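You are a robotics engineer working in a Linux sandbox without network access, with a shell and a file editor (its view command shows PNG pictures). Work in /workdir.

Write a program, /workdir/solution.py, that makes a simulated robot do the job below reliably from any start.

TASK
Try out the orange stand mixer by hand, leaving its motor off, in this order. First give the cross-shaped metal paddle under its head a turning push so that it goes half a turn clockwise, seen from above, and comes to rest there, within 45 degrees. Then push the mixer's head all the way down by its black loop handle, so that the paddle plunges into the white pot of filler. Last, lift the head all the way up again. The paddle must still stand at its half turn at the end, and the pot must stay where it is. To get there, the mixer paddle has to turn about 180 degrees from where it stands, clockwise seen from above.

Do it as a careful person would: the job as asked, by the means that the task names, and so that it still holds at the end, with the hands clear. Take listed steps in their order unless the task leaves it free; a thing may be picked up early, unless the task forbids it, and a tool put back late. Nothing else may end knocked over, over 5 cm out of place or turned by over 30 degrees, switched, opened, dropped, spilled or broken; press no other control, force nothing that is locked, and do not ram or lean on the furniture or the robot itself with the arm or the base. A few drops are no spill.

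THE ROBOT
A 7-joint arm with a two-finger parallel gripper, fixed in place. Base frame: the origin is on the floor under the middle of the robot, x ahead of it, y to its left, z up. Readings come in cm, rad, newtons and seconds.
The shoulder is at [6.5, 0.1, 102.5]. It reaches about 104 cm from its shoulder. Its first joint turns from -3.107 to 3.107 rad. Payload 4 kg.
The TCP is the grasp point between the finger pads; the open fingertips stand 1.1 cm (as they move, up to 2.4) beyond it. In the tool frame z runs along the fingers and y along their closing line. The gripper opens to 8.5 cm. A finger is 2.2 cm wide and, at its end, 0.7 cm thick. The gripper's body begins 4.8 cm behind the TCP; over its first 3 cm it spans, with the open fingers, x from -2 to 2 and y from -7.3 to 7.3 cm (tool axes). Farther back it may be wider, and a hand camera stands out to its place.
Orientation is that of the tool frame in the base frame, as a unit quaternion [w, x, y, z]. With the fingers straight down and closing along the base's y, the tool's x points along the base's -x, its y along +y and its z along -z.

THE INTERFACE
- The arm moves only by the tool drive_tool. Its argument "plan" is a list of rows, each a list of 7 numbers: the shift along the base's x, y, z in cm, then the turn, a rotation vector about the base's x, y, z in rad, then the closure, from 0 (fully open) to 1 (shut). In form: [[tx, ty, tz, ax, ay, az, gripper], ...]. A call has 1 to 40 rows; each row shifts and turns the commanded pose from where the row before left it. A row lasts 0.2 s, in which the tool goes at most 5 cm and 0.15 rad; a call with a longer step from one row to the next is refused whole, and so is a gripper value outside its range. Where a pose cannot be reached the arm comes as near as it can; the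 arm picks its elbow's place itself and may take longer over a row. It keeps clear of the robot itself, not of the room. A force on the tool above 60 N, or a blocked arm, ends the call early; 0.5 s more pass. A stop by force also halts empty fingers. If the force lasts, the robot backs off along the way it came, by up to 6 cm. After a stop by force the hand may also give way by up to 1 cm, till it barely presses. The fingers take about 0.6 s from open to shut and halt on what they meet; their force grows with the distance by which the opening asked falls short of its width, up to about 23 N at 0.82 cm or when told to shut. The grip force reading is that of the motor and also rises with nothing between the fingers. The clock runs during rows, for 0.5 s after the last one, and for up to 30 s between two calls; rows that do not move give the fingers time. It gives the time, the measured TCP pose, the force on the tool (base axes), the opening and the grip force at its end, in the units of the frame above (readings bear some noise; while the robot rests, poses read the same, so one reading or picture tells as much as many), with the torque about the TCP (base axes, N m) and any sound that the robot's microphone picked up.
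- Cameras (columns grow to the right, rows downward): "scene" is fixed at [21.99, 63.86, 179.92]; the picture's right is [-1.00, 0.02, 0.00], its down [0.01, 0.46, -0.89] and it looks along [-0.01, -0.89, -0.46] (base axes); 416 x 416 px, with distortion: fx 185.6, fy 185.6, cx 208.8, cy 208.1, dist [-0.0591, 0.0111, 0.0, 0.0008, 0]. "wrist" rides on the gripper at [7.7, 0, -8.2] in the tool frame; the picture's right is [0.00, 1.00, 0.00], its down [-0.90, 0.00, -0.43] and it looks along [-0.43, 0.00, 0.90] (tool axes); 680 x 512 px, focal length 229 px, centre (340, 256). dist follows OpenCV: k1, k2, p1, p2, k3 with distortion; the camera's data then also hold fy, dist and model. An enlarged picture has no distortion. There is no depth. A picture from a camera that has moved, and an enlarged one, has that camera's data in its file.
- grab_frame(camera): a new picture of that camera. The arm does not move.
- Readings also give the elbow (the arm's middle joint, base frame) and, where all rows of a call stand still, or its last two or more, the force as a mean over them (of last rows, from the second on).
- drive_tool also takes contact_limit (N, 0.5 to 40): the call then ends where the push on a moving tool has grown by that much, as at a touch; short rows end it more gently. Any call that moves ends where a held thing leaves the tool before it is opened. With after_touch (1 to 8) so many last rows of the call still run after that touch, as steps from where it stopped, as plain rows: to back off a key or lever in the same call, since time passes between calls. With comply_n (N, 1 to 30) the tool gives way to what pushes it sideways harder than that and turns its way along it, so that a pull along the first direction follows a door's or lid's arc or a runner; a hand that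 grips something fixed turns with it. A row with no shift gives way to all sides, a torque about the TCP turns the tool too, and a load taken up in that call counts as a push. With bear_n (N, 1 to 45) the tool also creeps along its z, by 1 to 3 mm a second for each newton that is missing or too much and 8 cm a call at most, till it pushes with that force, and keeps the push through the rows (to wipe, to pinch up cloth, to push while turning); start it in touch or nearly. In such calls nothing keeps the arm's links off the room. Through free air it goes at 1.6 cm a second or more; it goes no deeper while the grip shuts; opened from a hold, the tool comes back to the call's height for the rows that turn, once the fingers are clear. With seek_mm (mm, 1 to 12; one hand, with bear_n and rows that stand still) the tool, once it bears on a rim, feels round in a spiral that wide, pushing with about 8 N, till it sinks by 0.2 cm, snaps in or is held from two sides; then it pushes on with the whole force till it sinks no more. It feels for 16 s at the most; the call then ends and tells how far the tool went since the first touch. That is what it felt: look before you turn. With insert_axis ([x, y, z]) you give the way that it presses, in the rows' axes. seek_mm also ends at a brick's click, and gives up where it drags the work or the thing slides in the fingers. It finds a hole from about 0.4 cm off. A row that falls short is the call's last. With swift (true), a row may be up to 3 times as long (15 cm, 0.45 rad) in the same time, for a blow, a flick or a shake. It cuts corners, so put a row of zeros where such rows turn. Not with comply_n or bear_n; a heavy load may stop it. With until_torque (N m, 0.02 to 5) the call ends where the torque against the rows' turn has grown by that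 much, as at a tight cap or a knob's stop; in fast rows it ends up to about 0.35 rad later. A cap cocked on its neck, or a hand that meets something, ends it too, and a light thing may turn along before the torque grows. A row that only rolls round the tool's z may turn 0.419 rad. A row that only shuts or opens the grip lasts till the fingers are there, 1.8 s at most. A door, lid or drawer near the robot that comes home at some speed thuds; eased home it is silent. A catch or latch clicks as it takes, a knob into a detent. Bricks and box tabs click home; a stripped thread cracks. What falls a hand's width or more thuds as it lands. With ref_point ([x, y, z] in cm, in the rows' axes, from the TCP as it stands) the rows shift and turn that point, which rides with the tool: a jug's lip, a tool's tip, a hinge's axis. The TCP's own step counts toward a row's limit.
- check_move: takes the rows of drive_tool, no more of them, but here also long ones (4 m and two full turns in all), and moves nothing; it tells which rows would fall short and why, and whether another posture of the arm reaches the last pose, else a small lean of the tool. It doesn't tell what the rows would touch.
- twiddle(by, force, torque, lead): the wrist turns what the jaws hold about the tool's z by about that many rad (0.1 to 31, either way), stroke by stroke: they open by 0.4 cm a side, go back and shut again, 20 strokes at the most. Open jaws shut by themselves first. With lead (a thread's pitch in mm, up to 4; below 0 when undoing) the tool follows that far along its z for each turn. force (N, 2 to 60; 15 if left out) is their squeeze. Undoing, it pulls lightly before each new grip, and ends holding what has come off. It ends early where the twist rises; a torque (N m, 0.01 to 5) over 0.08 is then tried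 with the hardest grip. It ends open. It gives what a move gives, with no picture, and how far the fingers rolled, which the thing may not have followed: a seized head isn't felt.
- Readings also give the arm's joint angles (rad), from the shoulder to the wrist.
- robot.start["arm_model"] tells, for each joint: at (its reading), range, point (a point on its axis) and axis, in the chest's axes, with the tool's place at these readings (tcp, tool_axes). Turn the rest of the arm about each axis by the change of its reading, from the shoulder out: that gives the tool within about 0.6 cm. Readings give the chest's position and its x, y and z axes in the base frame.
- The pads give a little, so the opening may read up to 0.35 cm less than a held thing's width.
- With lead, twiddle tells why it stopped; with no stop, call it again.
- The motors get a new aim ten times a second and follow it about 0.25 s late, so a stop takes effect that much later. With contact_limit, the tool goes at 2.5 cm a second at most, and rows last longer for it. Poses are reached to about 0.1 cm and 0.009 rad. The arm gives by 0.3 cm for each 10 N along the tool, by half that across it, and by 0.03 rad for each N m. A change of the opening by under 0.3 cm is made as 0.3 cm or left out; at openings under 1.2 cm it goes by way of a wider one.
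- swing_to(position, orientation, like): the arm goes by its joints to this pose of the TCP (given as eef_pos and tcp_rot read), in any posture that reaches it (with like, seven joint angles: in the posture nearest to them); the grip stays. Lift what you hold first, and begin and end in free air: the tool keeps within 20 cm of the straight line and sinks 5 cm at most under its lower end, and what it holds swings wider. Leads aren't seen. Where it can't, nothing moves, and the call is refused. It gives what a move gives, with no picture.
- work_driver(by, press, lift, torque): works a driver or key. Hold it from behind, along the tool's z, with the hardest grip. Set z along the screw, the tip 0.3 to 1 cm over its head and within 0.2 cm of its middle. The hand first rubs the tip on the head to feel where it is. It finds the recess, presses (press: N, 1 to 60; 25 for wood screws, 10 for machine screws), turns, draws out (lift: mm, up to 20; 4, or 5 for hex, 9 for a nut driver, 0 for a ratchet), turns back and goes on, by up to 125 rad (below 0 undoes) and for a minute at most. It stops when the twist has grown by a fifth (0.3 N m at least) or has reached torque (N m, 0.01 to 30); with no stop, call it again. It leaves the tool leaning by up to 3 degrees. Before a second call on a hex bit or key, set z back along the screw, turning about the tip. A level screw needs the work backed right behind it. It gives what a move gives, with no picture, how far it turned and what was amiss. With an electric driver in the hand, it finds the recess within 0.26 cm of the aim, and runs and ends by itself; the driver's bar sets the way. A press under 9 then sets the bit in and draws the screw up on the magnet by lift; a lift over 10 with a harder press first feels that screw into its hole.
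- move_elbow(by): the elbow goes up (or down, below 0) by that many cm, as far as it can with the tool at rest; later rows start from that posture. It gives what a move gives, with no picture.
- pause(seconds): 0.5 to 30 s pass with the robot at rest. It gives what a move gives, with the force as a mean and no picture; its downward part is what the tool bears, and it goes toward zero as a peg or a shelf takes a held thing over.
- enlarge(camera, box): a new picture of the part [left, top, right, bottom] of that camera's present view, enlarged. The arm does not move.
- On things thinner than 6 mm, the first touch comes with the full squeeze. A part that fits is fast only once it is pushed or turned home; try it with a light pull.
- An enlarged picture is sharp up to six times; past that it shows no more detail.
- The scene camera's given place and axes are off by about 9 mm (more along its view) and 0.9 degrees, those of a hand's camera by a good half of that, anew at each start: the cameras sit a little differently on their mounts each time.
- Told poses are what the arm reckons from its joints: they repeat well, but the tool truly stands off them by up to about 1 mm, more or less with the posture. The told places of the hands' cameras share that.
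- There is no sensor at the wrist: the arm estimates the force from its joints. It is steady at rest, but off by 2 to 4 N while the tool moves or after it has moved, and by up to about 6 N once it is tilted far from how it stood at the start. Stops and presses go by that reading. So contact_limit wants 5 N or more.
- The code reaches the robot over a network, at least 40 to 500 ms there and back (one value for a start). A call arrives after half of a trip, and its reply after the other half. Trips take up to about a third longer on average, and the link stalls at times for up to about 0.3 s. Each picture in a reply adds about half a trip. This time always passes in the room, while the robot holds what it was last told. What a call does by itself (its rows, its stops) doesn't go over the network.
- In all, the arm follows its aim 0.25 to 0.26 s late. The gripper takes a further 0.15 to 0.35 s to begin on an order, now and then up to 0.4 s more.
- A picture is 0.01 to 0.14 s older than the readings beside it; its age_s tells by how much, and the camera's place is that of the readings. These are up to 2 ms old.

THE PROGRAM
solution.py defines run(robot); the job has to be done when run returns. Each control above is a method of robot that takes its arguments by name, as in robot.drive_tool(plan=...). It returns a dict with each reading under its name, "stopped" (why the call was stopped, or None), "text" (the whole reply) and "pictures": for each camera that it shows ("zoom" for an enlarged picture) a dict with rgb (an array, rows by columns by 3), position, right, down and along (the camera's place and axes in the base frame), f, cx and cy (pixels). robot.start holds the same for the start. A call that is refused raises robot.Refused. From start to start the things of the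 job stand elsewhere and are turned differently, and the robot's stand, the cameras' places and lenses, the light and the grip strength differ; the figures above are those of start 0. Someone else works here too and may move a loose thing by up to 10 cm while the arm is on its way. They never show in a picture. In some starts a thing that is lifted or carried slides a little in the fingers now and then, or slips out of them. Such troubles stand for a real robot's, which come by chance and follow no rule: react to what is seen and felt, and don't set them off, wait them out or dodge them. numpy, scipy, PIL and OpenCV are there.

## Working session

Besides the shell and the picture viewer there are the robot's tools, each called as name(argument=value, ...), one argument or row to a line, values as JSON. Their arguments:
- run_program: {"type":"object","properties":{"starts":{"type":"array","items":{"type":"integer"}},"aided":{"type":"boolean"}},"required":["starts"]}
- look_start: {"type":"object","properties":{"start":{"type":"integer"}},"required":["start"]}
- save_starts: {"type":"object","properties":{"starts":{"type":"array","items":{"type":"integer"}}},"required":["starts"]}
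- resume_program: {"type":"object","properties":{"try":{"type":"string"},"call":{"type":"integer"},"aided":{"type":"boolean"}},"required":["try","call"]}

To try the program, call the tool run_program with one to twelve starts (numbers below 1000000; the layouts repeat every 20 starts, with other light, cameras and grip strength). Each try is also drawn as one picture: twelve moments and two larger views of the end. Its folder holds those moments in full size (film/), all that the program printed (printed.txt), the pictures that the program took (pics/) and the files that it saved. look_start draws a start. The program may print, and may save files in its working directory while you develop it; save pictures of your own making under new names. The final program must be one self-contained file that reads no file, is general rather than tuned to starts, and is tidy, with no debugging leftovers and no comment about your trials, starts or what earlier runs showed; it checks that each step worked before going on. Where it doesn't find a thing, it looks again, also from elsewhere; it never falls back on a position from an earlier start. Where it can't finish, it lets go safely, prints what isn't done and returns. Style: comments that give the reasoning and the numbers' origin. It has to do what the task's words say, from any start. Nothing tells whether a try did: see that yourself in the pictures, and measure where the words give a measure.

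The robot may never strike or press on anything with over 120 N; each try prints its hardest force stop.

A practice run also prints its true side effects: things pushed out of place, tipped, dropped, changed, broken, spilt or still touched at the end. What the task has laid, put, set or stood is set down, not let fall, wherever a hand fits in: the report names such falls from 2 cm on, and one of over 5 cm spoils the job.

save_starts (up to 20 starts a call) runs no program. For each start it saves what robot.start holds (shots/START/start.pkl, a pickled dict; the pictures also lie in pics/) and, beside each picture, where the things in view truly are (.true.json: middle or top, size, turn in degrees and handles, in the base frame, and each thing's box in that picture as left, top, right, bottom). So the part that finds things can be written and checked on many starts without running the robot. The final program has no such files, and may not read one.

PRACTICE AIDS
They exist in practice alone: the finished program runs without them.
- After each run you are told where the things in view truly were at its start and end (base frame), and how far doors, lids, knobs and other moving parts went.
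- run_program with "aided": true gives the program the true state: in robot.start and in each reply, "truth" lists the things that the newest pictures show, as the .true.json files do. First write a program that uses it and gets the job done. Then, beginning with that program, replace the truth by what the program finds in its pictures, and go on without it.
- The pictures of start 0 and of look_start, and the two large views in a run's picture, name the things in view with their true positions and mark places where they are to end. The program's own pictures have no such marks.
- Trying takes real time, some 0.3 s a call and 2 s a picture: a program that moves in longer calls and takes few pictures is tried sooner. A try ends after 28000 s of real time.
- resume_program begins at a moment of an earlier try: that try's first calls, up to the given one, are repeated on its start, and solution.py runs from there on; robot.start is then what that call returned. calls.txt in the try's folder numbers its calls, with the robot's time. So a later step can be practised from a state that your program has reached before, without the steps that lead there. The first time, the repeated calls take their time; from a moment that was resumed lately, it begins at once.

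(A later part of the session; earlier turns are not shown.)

```bash
cd /workdir && cat dev/main.py
```

```text
"""Try out the stand mixer by hand: half-turn the paddle, push the head down, lift it.

The orange head is found by its colours, and the paddle under it by its edges.  One
open fingertip is set between two blades and carried round the shaft, while the hand
camera counts the turn.  Then the loop handle is gripped and slid from stop to stop.

Lengths are in cm, angles in degrees.  Yaw and blade angles count anticlockwise seen
from above, so the paddle's clockwise turn makes them smaller.
"""
import cv2
import numpy as np
from scipy.optimize import minimize
from scipy.spatial.transform import Rotation

# The mixer's own dimensions, triangulated from pictures of it.  They count from the
# "hub", where the shaft meets the blades' upper edges: x points from the handle to
# the column, z up.
BLADE_RADIUS, BLADE_HALF_THICKNESS, SHAFT_RADIUS = 3.0, 0.1, 0.37
RING_OUTER, RING_INNER, RING_TOP, RING_FOOT = 3.14, 2.94, -1.72, -2.48
POT_OUTER, POT_INNER, POT_RIM = 5.87, 5.67, -7.9
MOTOR_RADIUS, MOTOR_FOOT, MOTOR_TOP = 4.3, 16.1, 26.8
CAP_RADIUS, CAP_TOP = 4.8, 29.5
BRACKET = ((3.0, 18.3), (-3.5, 3.5), (16.6, 20.2))     # from the motor to the column
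BAR = np.array([-9.0, 0.0, 19.1])                      # middle of the handle's bar
BAR_RADIUS, BAR_HALF_LENGTH, HANDLE_ROOT = 0.9, 5.8, (-1.0, 4.2)
TRAVEL = 15.0                                          # the head's way down the column

# The middle of the left pad's end face with the jaws open, in the tool frame: half the
# 8.5 opening plus half the 0.7 pad to the side, and 1.1 beyond the TCP.
FINGERTIP = np.array([0.0, -4.6, 1.1])
# At this pitch the pad's lower corner hangs 0.95 under FINGERTIP, and the hand camera
# still passes under the handle.
PUSH_PITCH = 30.0
# Circling 0.25 under the blades' tops, the corner overlaps them by 1.2 and clears the
# ring by 0.5; at radius 2.1 it is 0.9 inside their ends and well clear of the shaft.
PUSH_DEPTH, PUSH_RADIUS = 0.25, 2.1
# The fingertip's place round the shaft and the hand's yaw there, both from the mixer's
# x.  Yawing along keeps the finger's side off the next blade, and the hand on the
# mixer's open side.
PUSH_PLACES, PUSH_YAWS = (-10.0, 250.0), (-80.0, 5.0)
ENTRY_LAG = 60.0         # behind the blade: the finger's back needs the larger share of the gap
LEG = 60.0               # under a quarter turn between looks, so that like blades can't be confused
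TURN_AIM, TURN_ALLOWED = 5.0, 35.0      # off the half turn; the task allows 45

UP = np.array([0.0, 0.0, 1.0])


class Unfinished(Exception):
    """A step could not be done or could not be confirmed."""


def heading(angle):
    """Level unit vector(s) at the given angle(s)."""
    angle = np.radians(angle)
    return np.stack([np.cos(angle), np.sin(angle), np.zeros_like(angle)], axis=-1)


def bearing(vector):
    return float(np.degrees(np.arctan2(vector[1], vector[0])))


def wrap(angle, period):
    """The angle's equivalent that lies nearest to zero."""
    return (angle + period / 2) % period - period / 2


def about_z(angle):
    return Rotation.from_euler("z", angle, degrees=True).as_matrix()


def tool_axes(yaw, pitch, roll=0.0):
    """Tool frame with the fingers at yaw, pitched down; at roll 0 the camera is on top."""
    level = np.array([[0.0, 0.0, 1.0], [0.0, -1.0, 0.0], [1.0, 0.0, 0.0]])
    return Rotation.from_euler("ZY", [yaw, pitch], degrees=True).as_matrix() @ level @ about_z(roll)


# ---------------------------------------------------------------------------- seeing

class View:
    """A picture without distortion, and its camera."""

    def __init__(self, picture):
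        self.rgb = np.asarray(picture["rgb"], np.uint8)
        self.eye = np.array(picture["position"], float)
        self.axes = np.column_stack([picture[k] for k in ("right", "down", "along")])
        self.f = picture["f"]
        self.centre = np.array([picture["cx"], picture["cy"]]) - 0.5
        if "dist" in picture:
            cx, cy = self.centre
            lens = np.array([[self.f, 0, cx], [0, picture.get("fy", self.f), cy], [0, 0, 1]])
            ideal = np.array([[self.f, 0, cx], [0, self.f, cy], [0, 0, 1]])
            self.rgb = cv2.undistort(self.rgb, lens, np.array(picture["dist"], float), None, ideal)

    def project(self, points):
        local = (points - self.eye) @ self.axes
        return self.centre + self.f * local[..., :2] / np.maximum(local[..., 2:], 1.0)

    def ray(self, pixel):
        ray = self.axes @ np.append((pixel - self.centre) / self.f, 1.0)
        return ray / np.linalg.norm(ray)

    def sight_axes(self, point):
        """Rows: two directions across the line of sight to the point, and the one along it."""
        along = (point - self.eye) / np.linalg.norm(point - self.eye)
        across = np.cross(self.axes[:, 1], along)
        across /= np.linalg.norm(across)
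        return np.array([across, np.cross(along, across), along])


def head_parts():
    """The head as convex solids, each a colour (0 orange, 1 dark) and its corner points."""
    circle = heading(np.arange(0.0, 360.0, 15.0))
    ball = BAR_RADIUS * np.vstack([circle[::2][:, order] for order in ([0, 1, 2], [0, 2, 1], [2, 0, 1])])
    root, end = np.array([*HANDLE_ROOT, BAR[2]]), BAR + [0, BAR_HALF_LENGTH, 0]
    mirror = np.array([1, -1, 1])
    parts = [(0, np.array(np.meshgrid(*BRACKET)).reshape(3, -1).T),
             (0, np.vstack([MOTOR_RADIUS * circle + z * UP for z in (MOTOR_FOOT, MOTOR_TOP)])),
             (1, np.vstack([CAP_RADIUS * circle + z * UP for z in (MOTOR_TOP, CAP_TOP)]))]
    for a, b in ((root, end), (root * mirror, end * mirror), (end, end * mirror)):
        parts.append((1, np.vstack([a + ball, b + ball])))
    return parts


def colour_votes(rgb):
    """For each pixel, votes from -1 to 1 that it is orange and that it is dark."""
    red, green, blue = np.moveaxis(cv2.GaussianBlur(rgb.astype(np.float32), (0, 0), 0.7) + 8, 2, 0)
    # Measured against the picture's greys, log(red / green) is about 0.6 on the orange
    # paint and under 0.3 on wood; plain red has no more green than blue.
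    redness, yellowness = np.log(red / green), np.log(green / blue)
    redness -= np.percentile(redness, 25)
    yellowness -= np.percentile(yellowness, 25)
    orange = np.clip(np.minimum(redness - 0.38, yellowness - 0.12) / 0.1, -1, 1)
    # Cap and handle have under 0.4 of the wall's brightness.
    dark = np.clip((0.55 - red / np.percentile(red, 85)) / 0.15, -1, 1)
    return np.dstack([orange, np.minimum(dark, -orange)])


def fit_head(view, votes, pixel, area):
    """Fit the head's shape to one orange patch.  Gives (agreement, hub, facing)."""
    parts = head_parts()
    distance = view.f * np.sqrt(2 * MOTOR_RADIUS * (MOTOR_TOP - MOTOR_FOOT) / area)
    middle = view.eye + distance * view.ray(pixel)
    guess, axes = middle - (MOTOR_FOOT + MOTOR_TOP) / 2 * UP, view.sight_axes(middle)
    # A window 50 cm wide round the patch, at 4 px to the cm whatever the distance.
    size, scale = 200, 4 * distance / view.f
    offset = size / 2 - scale * pixel
    window = cv2.warpAffine(votes, np.column_stack([scale * np.eye(2), offset]), (size, size))

    def paint(x):
        hub, turn = guess + x[:3] @ axes, about_z(x[3])
        solids = [(colour, hub + corners @ turn.T) for colour, corners in parts]
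        solids.sort(key=lambda solid: -np.linalg.norm(solid[1].mean(axis=0) - view.eye))
        canvas = np.zeros((size, size, 2), np.uint8)
        for colour, corners in solids:
            outline = cv2.convexHull(np.round(16 * (scale * view.project(corners) + offset)).astype(np.int32))
            cv2.fillConvexPoly(canvas, outline, (255 * (1 - colour), 255 * colour), cv2.LINE_8, 4)
        return canvas / np.float32(255)

    def polish(x, steps):
        simplex = np.vstack([x, x + np.diag(steps)])
        return minimize(lambda y: -float(np.vdot(paint(y), window)), x, method="Nelder-Mead",
                        options={"initial_simplex": simplex, "xatol": 0.1, "fatol": 1.0, "maxfev": 200})

    # The mixer is worked from its handle's side, so that side is roughly toward the robot.
    steps = np.array([1.5, 1.5, 0.12 * distance, 20.0])
    fits = [polish(np.array([0, 0, 0, bearing(guess) + turn]), steps) for turn in (-45, 0, 45)]
    best = polish(min(fits, key=lambda fit: fit.fun).x, steps / 2).x
    canvas = paint(best)
    painted = canvas.sum(axis=(0, 1)) + 1
    # Both colours have to agree, and the shape has to cover the patch: a tiny head would
    # fit into any orange thing that has a dark neighbour.
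    agreement = min(*((canvas * window).sum(axis=(0, 1)) / painted), painted[0] / (area * scale ** 2))
    return float(agreement), guess + best[:3] @ axes, float(best[3])


def find_head(view):
    """(agreement, hub, facing) of what looks most like the head; agreement is 1 at best."""
    votes = colour_votes(view.rgb)
    patches = cv2.morphologyEx((votes[..., 0] > 0).astype(np.uint8), cv2.MORPH_CLOSE, np.ones((3, 3), np.uint8))
    _, _, stats, centres = cv2.connectedComponentsWithStats(patches)
    areas = stats[:, cv2.CC_STAT_AREA]
    # Under 40 px the head would be over 3 m away.
    largest = [i for i in 1 + np.argsort(-areas[1:])[:4] if areas[i] > 40]
    fits = [fit_head(view, votes, centres[i], areas[i]) for i in largest]
    return max(fits, key=lambda fit: fit[0], default=(-1.0, None, None))


class Edges:
    """How strong an edge a picture has at each pixel, for each of eight directions."""

    def __init__(self, view):
        self.view = view
        light = np.log(cv2.GaussianBlur(view.rgb.astype(np.float32), (0, 0), 1.2) + 20)
        dv, du = np.gradient(light, axis=(0, 1))
        slopes = np.array([np.linalg.norm(dv * np.cos(a) - du * np.sin(a), axis=2)
                           for a in np.arange(8, dtype=np.float32) * np.float32(np.pi / 8)])
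        excess = np.maximum(slopes - np.roll(slopes, 4, axis=0), 0)
        # A step of 10 % in brightness scores about 0.5, and no edge more than 1, so that
        # faint steel on steel counts beside the stark edges of the background.
        self.sharp = excess / (excess + 0.04)
        self.wide = np.array([cv2.dilate(layer, np.ones((5, 5), np.uint8)) for layer in self.sharp])

    def score(self, outline, origins, wide=False):
        """Mean edge strength along an outline (points, tangents), at each of the origins."""
        points, tangents = outline
        first = origins[0] + points
        du, dv = (self.view.project(first + 0.05 * tangents) - self.view.project(first)).T
        direction = np.round(np.arctan2(dv, du) * 8 / np.pi).astype(int) % 8
        u, v = np.moveaxis(np.round(self.view.project(origins[:, None] + points)).astype(int), -1, 0)
        layers = self.wide if wide else self.sharp
        inside = (u >= 0) & (u < layers.shape[2]) & (v >= 0) & (v < layers.shape[1])
        return (layers[direction, v * inside, u * inside] * inside).mean(axis=1)


def joined(outlines):
    return tuple(np.vstack(column) for column in zip(*outlines))


def arc(radius, height, angles):
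    return radius * heading(angles) + height * UP, heading(angles + 90)


def line(start, direction, steps):
    return start + np.outer(steps, direction), np.tile(direction, (len(steps), 1))


def round_outline(near):
    """The shaft's sides and the part of the ring that no blade hides from the bearing `near`."""
    top, foot = near + np.linspace(-110, 110, 24), near + np.linspace(-75, 75, 16)
    shaft = [line(SHAFT_RADIUS * heading(near + side), UP, np.linspace(0.4, 2.5, 6)) for side in (-90, 90)]
    return joined([arc(RING_OUTER, RING_TOP, top), arc(RING_INNER, RING_TOP, top),
                   arc(RING_OUTER, RING_FOOT, foot), *shaft])


def blade_outline(phase):
    """The upper edges and outer ends of the four blades, one of which points to `phase`."""
    outlines = []
    for angle in phase + np.arange(0.0, 360.0, 90.0):
        out, aside = heading(angle), BLADE_HALF_THICKNESS * heading(angle + 90)
        for face in (aside, -aside):
            outlines.append(line(face, out, np.linspace(0.7, BLADE_RADIUS - 0.1, 10)))
            outlines.append(line(face + BLADE_RADIUS * out, UP, np.linspace(RING_TOP + 0.3, -0.2, 3)))
    return joined(outlines)


def lattice(centre, axes, reaches, steps):
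    """Points round the centre along the axes; the centre itself comes first."""
    ticks = [step * np.arange(-round(reach / step), round(reach / step) + 1) for reach, step in zip(reaches, steps)]
    return np.vstack([centre, centre + np.array(np.meshgrid(*ticks)).reshape(len(ticks), -1).T @ axes])


def find_paddle(view, guess, reach):
    """(hub, phase) of the paddle within `reach` of the guess, or None."""
    edges, axes = Edges(view), view.sight_axes(guess)
    ring = round_outline(bearing(view.eye - guess))

    def best_of(hubs, phases, wide):
        round_score = edges.score(ring, hubs, wide)
        keep = np.argsort(-round_score)[:600]
        blades = np.array([edges.score(blade_outline(phase), hubs[keep], wide) for phase in phases])
        i, j = np.unravel_index(np.argmax(blades + round_score[keep]), blades.shape)
        return hubs[keep[j]], phases[i]

    # The steps match the width of the edges: about 4 px at first, then 1 px.
    phases = np.arange(0.0, 90.0, 3.0)
    hub, phase = best_of(lattice(guess, axes, (reach, reach, 1.5 * reach), (0.08, 0.08, 0.4)), phases, True)
    hub, phase = best_of(lattice(hub, axes, (0.12, 0.12, 0.6), (0.02, 0.02, 0.06)),
                         phase + np.arange(-4.0, 4.1, 0.5), False)
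    found = edges.score(blade_outline(phase), hub[None])[0]
    rival = max(edges.score(blade_outline(phase + turn), hub[None])[0] for turn in np.arange(15.0, 76.0, 3.0))
    STATS.append((found, rival, edges.score(ring, hub[None])[0]))
    return (hub, float(phase)) if found > 0.2 and found > 1.5 * rival else None


def find_pot(view, guess):
    """The middle of the pot's rim within 3 cm of the guess, or None."""
    edges = Edges(view)
    angles = np.arange(0.0, 360.0, 6.0)
    rim = joined([arc(POT_OUTER, 0, angles), arc(POT_INNER, 0, angles)])
    middles = lattice(guess, np.eye(3)[:2], (3, 3), (0.08, 0.08))
    scores = edges.score(rim, middles, wide=True)
    STATS.append(('pot', scores.max(), np.median(scores)))
    return middles[np.argmax(scores)] if scores.max() > 0.4 else None


# ---------------------------------------------------------------------------- moving

class Hand:
    """The robot's controls, with the latest readings."""

    def __init__(self, robot):
        self.robot, self.reading, self.grip = robot, robot.start, 0.0
        wrist = View(robot.start["pictures"]["wrist"])
        self.camera_place = (wrist.eye - self.place) @ self.axes
        self.camera_axes = self.axes.T @ wrist.axes
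        self.camera_f, self.camera_size = wrist.f, np.array(wrist.rgb.shape[1::-1])

    @property
    def place(self):
        return np.array(self.reading["eef_pos"], float)

    @property
    def axes(self):
        return Rotation.from_quat(np.roll(self.reading["tcp_rot"], -1)).as_matrix()

    def drive(self, rows, contact_limit=None):
        """Run the rows; tells whether they all ran."""
        options = {} if contact_limit is None else {"contact_limit": contact_limit}
        for first in range(0, len(rows), 40):
            plan = [[*map(float, row), self.grip] for row in rows[first:first + 40]]
            self.reading = self.robot.drive_tool(plan=plan, **options)
            if self.reading["stopped"]:
                return False
        return True

    def follow(self, poses, step=2.0, contact_limit=None):
        """Go through the poses (place, axes), `step` cm a row; tells whether the last was reached."""
        rows, (place, axes) = [], (self.place, self.axes)
        for next_place, next_axes in poses:
            shift, turn = next_place - place, Rotation.from_matrix(next_axes @ axes.T).as_rotvec()
            count = int(max(np.linalg.norm(shift) / step, np.linalg.norm(turn) / 0.12)) + 1
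            rows += [np.append(shift, turn) / count] * count
            place, axes = next_place, next_axes
        ran = self.drive(rows, contact_limit)
        askew = Rotation.from_matrix(axes @ self.axes.T).magnitude()
        return ran and np.linalg.norm(self.place - place) < 0.5 and askew < 0.05

    def go(self, *poses):
        """A move through free air, which has to arrive."""
        if not self.follow(poses):
            raise Unfinished(f"a move fell short ({self.reading['stopped'] or 'out of reach'})")

    def swing(self, place, axes):
        """A long move through free air, into a posture with the elbow up and the joints mid-range."""
        like = [float(np.radians(bearing(place))), 0.0, 0.0, 1.8, 0.0, 0.0, 0.0]
        try:
            self.reading = self.robot.swing_to(
                position=place.tolist(), like=like,
                orientation=np.roll(Rotation.from_matrix(axes).as_quat(), 1).tolist())
        except self.robot.Refused:
            self.go((place, axes))
        if self.reading["stopped"]:
            raise Unfinished(f"a move was stopped ({self.reading['stopped']})")

    def set_grip(self, closure):
        self.grip = closure
        self.drive([np.zeros(6)] * 2)

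    def back_off(self, distance):
        """Draw the fingers straight back the way they point."""
        self.go((self.place - distance * self.axes[:, 2], self.axes))

    def look(self):
        return View(self.robot.grab_frame(camera="wrist")["pictures"]["wrist"])

    def look_at(self, point, span):
        """An enlarged view of the point, `span` cm high at its distance."""
        local = ((point - self.place) @ self.axes - self.camera_place) @ self.camera_axes
        size = self.camera_size
        half = size / 2 * min(1.0, self.camera_f * span / local[2] / size[1])
        middle = np.clip(size / 2 + self.camera_f * local[:2] / local[2], half, size - half)
        box = np.round([*(middle - half), *(middle + half)]).astype(int).tolist()
        return View(self.robot.enlarge(camera="wrist", box=box)["pictures"]["zoom"])


# ---------------------------------------------------------------------------- the job

class Mixer:
    """What is known of the mixer, and the steps of the job."""

    def __init__(self, hand):
        self.hand = hand
        self.hub = None                  # with the head up
        self.facing = None               # bearing of the mixer's x
        self.first_phase = None          # bearing of one blade before the push
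        self.turned = 0.0                # clockwise since then
        self.camera_error = np.zeros(3)  # how far off the hand camera shows things, in its axes

    def viewpoint(self, yaw, distance=9.0, rise=0.0, pitch=25.0, roll=0.0):
        """A pose that faces the paddle.  As preset, the fingertips stay 4.5 from the blades
        and the camera 5 under the handle, more than a rough place can be wrong by."""
        yaw += self.facing
        return self.hub - distance * heading(yaw) + rise * UP, tool_axes(yaw, pitch, roll)

    def locate(self, scene):
        """Find the head from afar, then the paddle from near by."""
        agreement, hub, _ = find_head(scene)
        hint = [bearing(hub)] if agreement > 0.3 else []
        for direction in hint + [0.0, -40.0, 40.0]:
            # High over the bench's edge; from here the camera takes in the mixer from cap to pot.
            self.hand.swing(46.0 * heading(direction) + 140.0 * UP, tool_axes(direction, 20.0))
            agreement, self.hub, self.facing = find_head(self.hand.look())
            LOG('head', agreement, self.hub, self.facing)
            if agreement > 0.45 and self.measure_paddle():
                return
        raise Unfinished("the mixer and its paddle were not found")

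    def measure_paddle(self):
        """Fix the hub and the blades' bearing; tells whether that worked.

        The camera's mount is off by some 5 mm, too much for the gap between two blades.
        That error turns with the hand while the paddle stays put, so views at different
        yaw and roll give both.
        """
        self.hand.swing(*self.viewpoint(-60.0, distance=18.0, rise=3.0))
        # Between the two sides the hand keeps close in, where the arm is not cramped.
        routes = [[dict(yaw=-60.0)],
                  [dict(yaw=-30.0, distance=7.0, pitch=20.0), dict(yaw=0.0)],
                  [dict(yaw=0.0, distance=10.0, rise=3.0, pitch=30.0, roll=90.0)],
                  [dict(yaw=0.0, distance=10.0, rise=3.0, pitch=30.0, roll=-60.0)],
                  [dict(yaw=-12.0, distance=8.0, pitch=30.0)]]
        rows, seen, phases = [], [], []
        for route in routes:
            self.hand.go(*(self.viewpoint(**pose) for pose in route))
            view = self.hand.look_at(self.hub, 11.0)
            found = find_paddle(view, self.hub, 1.2 if seen else 2.0)
            LOG('view', found, STATS[-1])
            if found is None:
                continue
            if not seen:
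                self.hub = found[0]
            # Depth comes from the paddle's size alone and counts half.
            weights = np.diag([1.0, 1.0, 0.5]) @ view.sight_axes(self.hub)
            rows.append(weights @ np.hstack([np.eye(3), view.axes]))
            seen.append(weights @ found[0])
            phases.append(found[1])
            if len(seen) >= 3:
                model, measured = np.vstack(rows), np.concatenate(seen)
                answer, _, _, strengths = np.linalg.lstsq(model, measured, rcond=None)
                misfit, spread = np.abs(model @ answer - measured).max(), wrap(np.array(phases) - phases[0], 90)
                LOG('calib', answer, strengths[-1], misfit, spread)
                if strengths[-1] > 0.3 and misfit < 0.2 and np.ptp(spread) < 6:
                    self.hub, self.camera_error = answer[:3], answer[3:]
                    self.first_phase = phases[0] + spread.mean()
                    return True
        self.hand.go(self.viewpoint(0.0, distance=20.0))
        return False

    def see_paddle(self, reach=0.5):
        """(hub, phase) as they are now, from where the hand is, or None."""
        view = self.hand.look_at(self.hub, 10.0)
        error = view.axes @ self.camera_error
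        found = find_paddle(view, self.hub + error, reach)
        LOG('see', found and (found[0] - error, found[1]), STATS[-1])
        return found and (found[0] - error, found[1])

    def count_turn(self, phase, expected):
        """The blades look alike every quarter turn: take the reading nearest to what is expected."""
        self.turned = expected + wrap(self.first_phase - phase - expected, 90)

    def push_pose(self, angle):
        """The pose with the fingertip at this bearing from the shaft."""
        axes = tool_axes(self.facing + np.interp(angle - self.facing, PUSH_PLACES, PUSH_YAWS), PUSH_PITCH)
        return self.hub + PUSH_RADIUS * heading(angle) - PUSH_DEPTH * UP - axes @ FINGERTIP, axes

    def push_once(self):
        """Set the fingertip behind the blade at the front and carry it on toward the half turn."""
        # Of the four blades, the one from 20 degrees short of the front to 70 past it.
        blade = self.facing + 155 + wrap(self.first_phase - self.turned - self.facing - 155, 90)
        angle, last = blade + ENTRY_LAG, self.facing + PUSH_PLACES[0]
        place, axes = self.push_pose(angle)
        self.hand.go((place - 5 * axes[:, 2], axes))
        # The paddle turns with about 1 N and the force reading drifts by 4: 10 N is a snag.
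        free = self.hand.follow([(place, axes)], step=0.5, contact_limit=10)
        while free and 180 - self.turned > TURN_AIM and angle > last:
            # The blade never gains much on the finger, so asking for what is left can't overshoot.
            leg = min(LEG, 180 - self.turned, angle - last)
            way = angle - np.linspace(0, leg, int(leg / 6) + 2)[1:]
            free = self.hand.follow([self.push_pose(a) for a in way], contact_limit=10)
            angle -= leg
            found = self.see_paddle()
            self.count_turn((found or self.look_again())[1], self.turned + leg / 2)
            LOG('leg', angle, self.turned, free)
            if found is None:
                return
        self.hand.back_off(6.0)

    def look_again(self):
        """Draw the finger out and find the paddle from other sides."""
        self.hand.back_off(6.0)
        return self.inspect()

    def face(self, yaw):
        """Go round the paddle, close in, to the viewpoint at this yaw."""
        now = wrap(bearing(self.hand.axes[:, 2]) - self.facing, 360)
        between = np.linspace(now, yaw, int(abs(yaw - now) / 25) + 2)[1:-1]
        self.hand.go(*(self.viewpoint(y, distance=8.0, pitch=22.0) for y in between), self.viewpoint(yaw))

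    def inspect(self, yaws=(0.0, -25.0, -50.0)):
        """(hub, phase), looked at with the hand clear of the paddle."""
        for yaw in yaws:
            self.face(yaw)
            found = self.see_paddle(reach=1.0)
            if found:
                return found
        raise Unfinished("the paddle could not be seen")

    def turn_paddle(self):
        for _ in range(4):
            self.push_once()
            self.count_turn(self.inspect()[1], self.turned)
            if self.turned > 180 - 2 * TURN_AIM:
                break
        if abs(self.turned - 180) > TURN_ALLOWED:
            raise Unfinished(f"the paddle stands at {self.turned:.0f} degrees")

    def check_pot(self):
        """The ring has 2.5 of room all round in a centred pot; half of that has to be left."""
        rim = self.hub + POT_RIM * UP
        for yaw in (0.0, -25.0, -50.0):
            self.face(yaw)
            view = self.hand.look_at(rim, 16.0)
            guess = rim + view.axes @ self.camera_error
            middle = find_pot(view, guess)
            LOG('pot', None if middle is None else middle - guess, STATS[-1])
            if middle is not None and np.linalg.norm(middle - guess) < (POT_INNER - RING_OUTER) / 2:
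                return
        raise Unfinished("the pot is not under the paddle")

    def bar(self):
        return self.hub + about_z(self.facing) @ BAR

    def grip_handle(self):
        """One finger over the bar and one under it, so that the pads bear the load squarely."""
        axes = tool_axes(self.facing, 0.0, 90.0)
        # Back first, so that the hand rises in front of the handle.
        self.hand.go(self.viewpoint(0.0, distance=18.0, rise=2.0, pitch=15.0), (self.bar() - 7 * axes[:, 2], axes))
        if not self.hand.follow([(self.bar(), axes)], step=0.5, contact_limit=10):
            raise Unfinished("the hand met something on its way to the handle")
        self.hand.set_grip(1.0)
        if not self.holds_bar():
            raise Unfinished("the fingers missed the handle")

    def holds_bar(self):
        return abs(self.hand.reading["width"] - 2 * BAR_RADIUS) < 0.5

    def slide_head(self, height):
        """Slide the gripped head till it is felt to stop, with its bar at about this height."""
        sense = np.sign(height - self.hand.place[2])
        # A stop short of the end is only a stiff guide: then push harder.
        for limit in (15, 28, 40):
            left = max(0.0, sense * (height - self.hand.place[2]) - 1.0)
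            # The last cm is slow, and goes on by more than the arm gives under that load.
            steps = [0.5] * int(left / 0.5) + [0.2] * int((2.5 + limit / 15) / 0.2)
            ran = self.hand.drive([[0, 0, sense * step, 0, 0, 0] for step in steps], limit)
            LOG('slide', limit, ran, self.hand.place[2] - height, self.hand.reading['force'], self.hand.reading['width'])
            if not self.holds_bar():
                raise Unfinished("the handle left the fingers")
            if not ran and sense * (height - self.hand.place[2]) < 0.5:
                return
        raise Unfinished("the head did not come to its end stop")

    def plunge(self):
        self.check_pot()
        self.grip_handle()
        self.slide_head(self.bar()[2] - TRAVEL)

    def lift(self):
        self.slide_head(self.bar()[2])
        self.let_go()

    def let_go(self):
        self.hand.set_grip(0.0)
        self.hand.back_off(8.0)

    def confirm(self):
        """With the hand off: the head has stayed up, the paddle at its half turn, the pot in place."""
        self.hand.go(self.viewpoint(0.0, distance=18.0, rise=2.0, pitch=15.0))
        hub, phase = self.inspect()
        self.count_turn(phase, self.turned)
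        if hub[2] < self.hub[2] - 0.4:
            raise Unfinished(f"the head stands {self.hub[2] - hub[2]:.1f} cm under its top")
        if abs(self.turned - 180) > TURN_ALLOWED:
            raise Unfinished(f"the paddle has moved to {self.turned:.0f} degrees")
        self.check_pot()
        self.hand.go(self.viewpoint(0.0, distance=18.0, rise=2.0))


def run(robot):
    mixer = Mixer(Hand(robot))
    steps = [("find the mixer", lambda: mixer.locate(View(robot.start["pictures"]["scene"]))),
             ("turn the paddle half a turn", mixer.turn_paddle),
             ("push the head down", mixer.plunge),
             ("lift the head", mixer.lift),
             ("confirm the end state", mixer.confirm)]
    for done, (_, step) in enumerate(steps):
        try:
            step()
        except (Unfinished, robot.Refused) as trouble:
            print(f"Stopped: {trouble}. Not done: {', '.join(name for name, _ in steps[done:])}.")
            try:
                mixer.let_go()
            except (Unfinished, robot.Refused) as trouble:
                print(f"The hand could not draw back: {trouble}.")
            return
    print(f"Done: the paddle stands {mixer.turned:.0f} degrees clockwise, and the head went down and is up again.")
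```

```bash
cd /workdir && cat dev/debug.py && cat dev/kin.py && cat dev/clear.py && cat dev/t9.py && ls runs shots/0
```

```text
STATS = []
import pickle
np.set_printoptions(precision=2, suppress=True, linewidth=200, legacy='1.25')
def LOG(*a): print(*[np.round(np.array(x), 2) if isinstance(x, tuple) and x and np.isscalar(x[0]) and not isinstance(x[0], str) else (round(float(x), 2) if isinstance(x, (float, np.floating)) else x) for x in a])
_run = run
class _Spy:
    def __init__(s, r): s.r = r; s.start = r.start; s.Refused = r.Refused; s.log = []
    def __getattr__(s, n):
        def f(**k):
            try: r = getattr(s.r, n)(**k)
            except s.Refused as e:
                print('   REFUSED', n, e); raise
            s.log.append((n, k, r))
            if 'eef_pos' in r and n in ('drive_tool', 'swing_to'):
                print('     >', n[:5], r['t'], r['eef_pos'], 'q', np.array(r['joint angles']), 'el', np.array(r['elbow']).round(), 'F', r['force'], (r['stopped'] or '')[:60])
            return r
        return f
def run(robot):
    s = _Spy(robot)
    try: _run(s)
    finally: pickle.dump(s.log, open('log.pkl', 'wb'))
from scipy.optimize import least_squares
class Kin:
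    def __init__(s,start):
        m=start['arm_model']; s.at=np.array(m['at']); s.rng=np.array(m['range'])
        o=np.array(start['chest position'])
        s.pt=np.array(m['point'])+o; s.ax=np.array(m['axis']); s.ax/=np.linalg.norm(s.ax,axis=1)[:,None]
        s.tcp=np.array(m['tcp'])+o; s.R0=np.array(m['tool_axes']).T
    def fk(s,q):
        R=np.eye(3); t=np.zeros(3); pts=[]
        for i in range(7):
            pts.append(R@s.pt[i]+t)
            Ri=Rot.from_rotvec(s.ax[i]*(q[i]-s.at[i])).as_matrix()
            t=t+R@(s.pt[i]-Ri@s.pt[i]); R=R@Ri
        return R@s.tcp+t,R@s.R0,np.array(pts)
    def ik(s,p,R,like,w=0.01):
        def f(q):
            pp,RR,_=s.fk(q)
            return np.r_[(pp-p)/10,Rot.from_matrix(RR@R.T).as_rotvec()*3,w*(q-like)]
        r=least_squares(f,np.clip(like,s.rng[:,0]+.01,s.rng[:,1]-.01),bounds=(s.rng[:,0],s.rng[:,1]))
        return r.x,np.linalg.norm(r.fun[:6])
# hand as a point cloud, mixer as signed distances
def box(x,y,z,n=4): return np.array(np.meshgrid(np.linspace(*x,n),np.linspace(*y,n),np.linspace(*z,n))).reshape(3,-1).T
def cyl(r,z0,z1): return np.vstack([r*heading(np.arange(0,360,30.))+z*UP for z in np.arange(z0,z1+.1,2)])
HAND={'pads':np.vstack([box((-1.1,1.1),(s*4.25,s*5.6),(-2.7,1.1)) for s in(1,-1)]),
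 'links':np.vstack([box((-2,2),(s*1,s*7.3),(-9,-2.7),5) for s in(1,-1)]),
 'cam':box((6.5,10),(-1.3,1.3),(-11,-7.7)),'vision':box((3,7.8),(-5,5),(-17,-13.5)),'body':cyl(4.7,-36,-9)}
def seg(P,a,b):
    t=np.clip((P-a)@(b-a)/((b-a)@(b-a)),0,1); return np.linalg.norm(P-a-t[:,None]*(b-a),axis=1)
def cd(P,r,z0,z1,c=(0,0)):
    a=np.hypot(P[:,0]-c[0],P[:,1]-c[1])-r; b=np.maximum(z0-P[:,2],P[:,2]-z1)
    return np.where((a<0)&(b<0),np.maximum(a,b),np.hypot(np.maximum(a,0),np.maximum(b,0)))
def clearance(p,R,hub,drop=0):
    out={}
    for n,H in HAND.items():
        P=p+H@R.T-hub; Q=P+[0,0,drop]; A=np.array
        d={'handle':np.minimum.reduce([seg(Q,A([-9,-5.8,19.1]),A([-9,5.8,19.1])),seg(Q,A([-9,5.8,19.1]),A([-1,4.2,19.1])),seg(Q,A([-9,-5.8,19.1]),A([-1,-4.2,19.1]))])-.9,
         'motor':cd(Q,4.8,16.1,29.5),'shaft':cd(Q,.4,0,16),'paddle':cd(Q,3.2,-2.5,0),'pot':cd(P,5.9,-19,-7.9),'column':cd(P,2.8,-20,35,(16,0)),'gun':cd(P,7,-15,14,(4,45))}
        for m,v in d.items(): out[n,m]=v.min()
    return out
exec(open('dev/main.py').read()); exec(open('dev/common.py').read()); exec(open('dev/kin.py').read()); exec(open('dev/clear.py').read())
np.set_printoptions(precision=2,suppress=True,linewidth=200)
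sts={s:pickle.load(open(f'shots/{s}/start.pkl','rb')) for s in (0,1,8,14)}; k=Kin(sts[0])
def ik(p,R,q3,q6):
    def f(q):
        pp,RR,_=k.fk(q); return np.r_[(pp-p)/10,Rot.from_matrix(RR@R.T).as_rotvec()*3,q[2]-q3]
    r=least_squares(f,[np.radians(bearing(p))+q3,0,q3,1.8,0,q6,0],bounds=k.rng.T); return r.x,r.cost
def path(q0,q1,hub):
    F=[k.fk(q0+(q1-q0)*t) for t in np.linspace(0,1,31)]; P=np.array([f[0] for f in F]); d=P[-1]-P[0]; t=np.clip((P-P[0])@d/(d@d),0,1)
    c=min((v,n) for f in F for n,v in clearance(f[0],f[1],hub).items())
    return 'dev %.1f clr %.1f %s'%(np.linalg.norm(P-P[0]-t[:,None]*d,axis=1).max(),c[0],c[1])
for x,y in ((66,-30),(66,-40),(76,-30),(76,-40),(71,-35)):
    hub=np.array([x,y,108.9]); b=bearing(hub); rad=bearing(hub-[6,0,0])
    for q3 in (0.6,):
        q,e=ik(46*heading(b)+140*UP,tool_axes(b,20),q3,.7); print(x,y,'survey',q,k.fk(q)[2][3],[path(np.array(s['joint angles']),q,hub)[:18] for s in sts.values()])
        q2,e=ik(hub-19*heading(rad)+2*UP,tool_axes(rad,28),0,-.5); print('    standoff',q2,round(e,4),k.fk(q2)[2][3],path(q,q2,hub))
    for pitch in (18,):
      for yaw in (2,-15,-30,-50,-75):
        q3,e=ik(hub-3*heading(yaw)+4*heading(yaw-90),tool_axes(yaw,pitch),0,-.5); print('       push',pitch,yaw,q3,round(e,4))
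runs:
002_start0
003_start0
004_start0
005_start5
006_start0
007_start0
007_start1
007_start13
007_start8

shots/0:
pics
start.pkl
```

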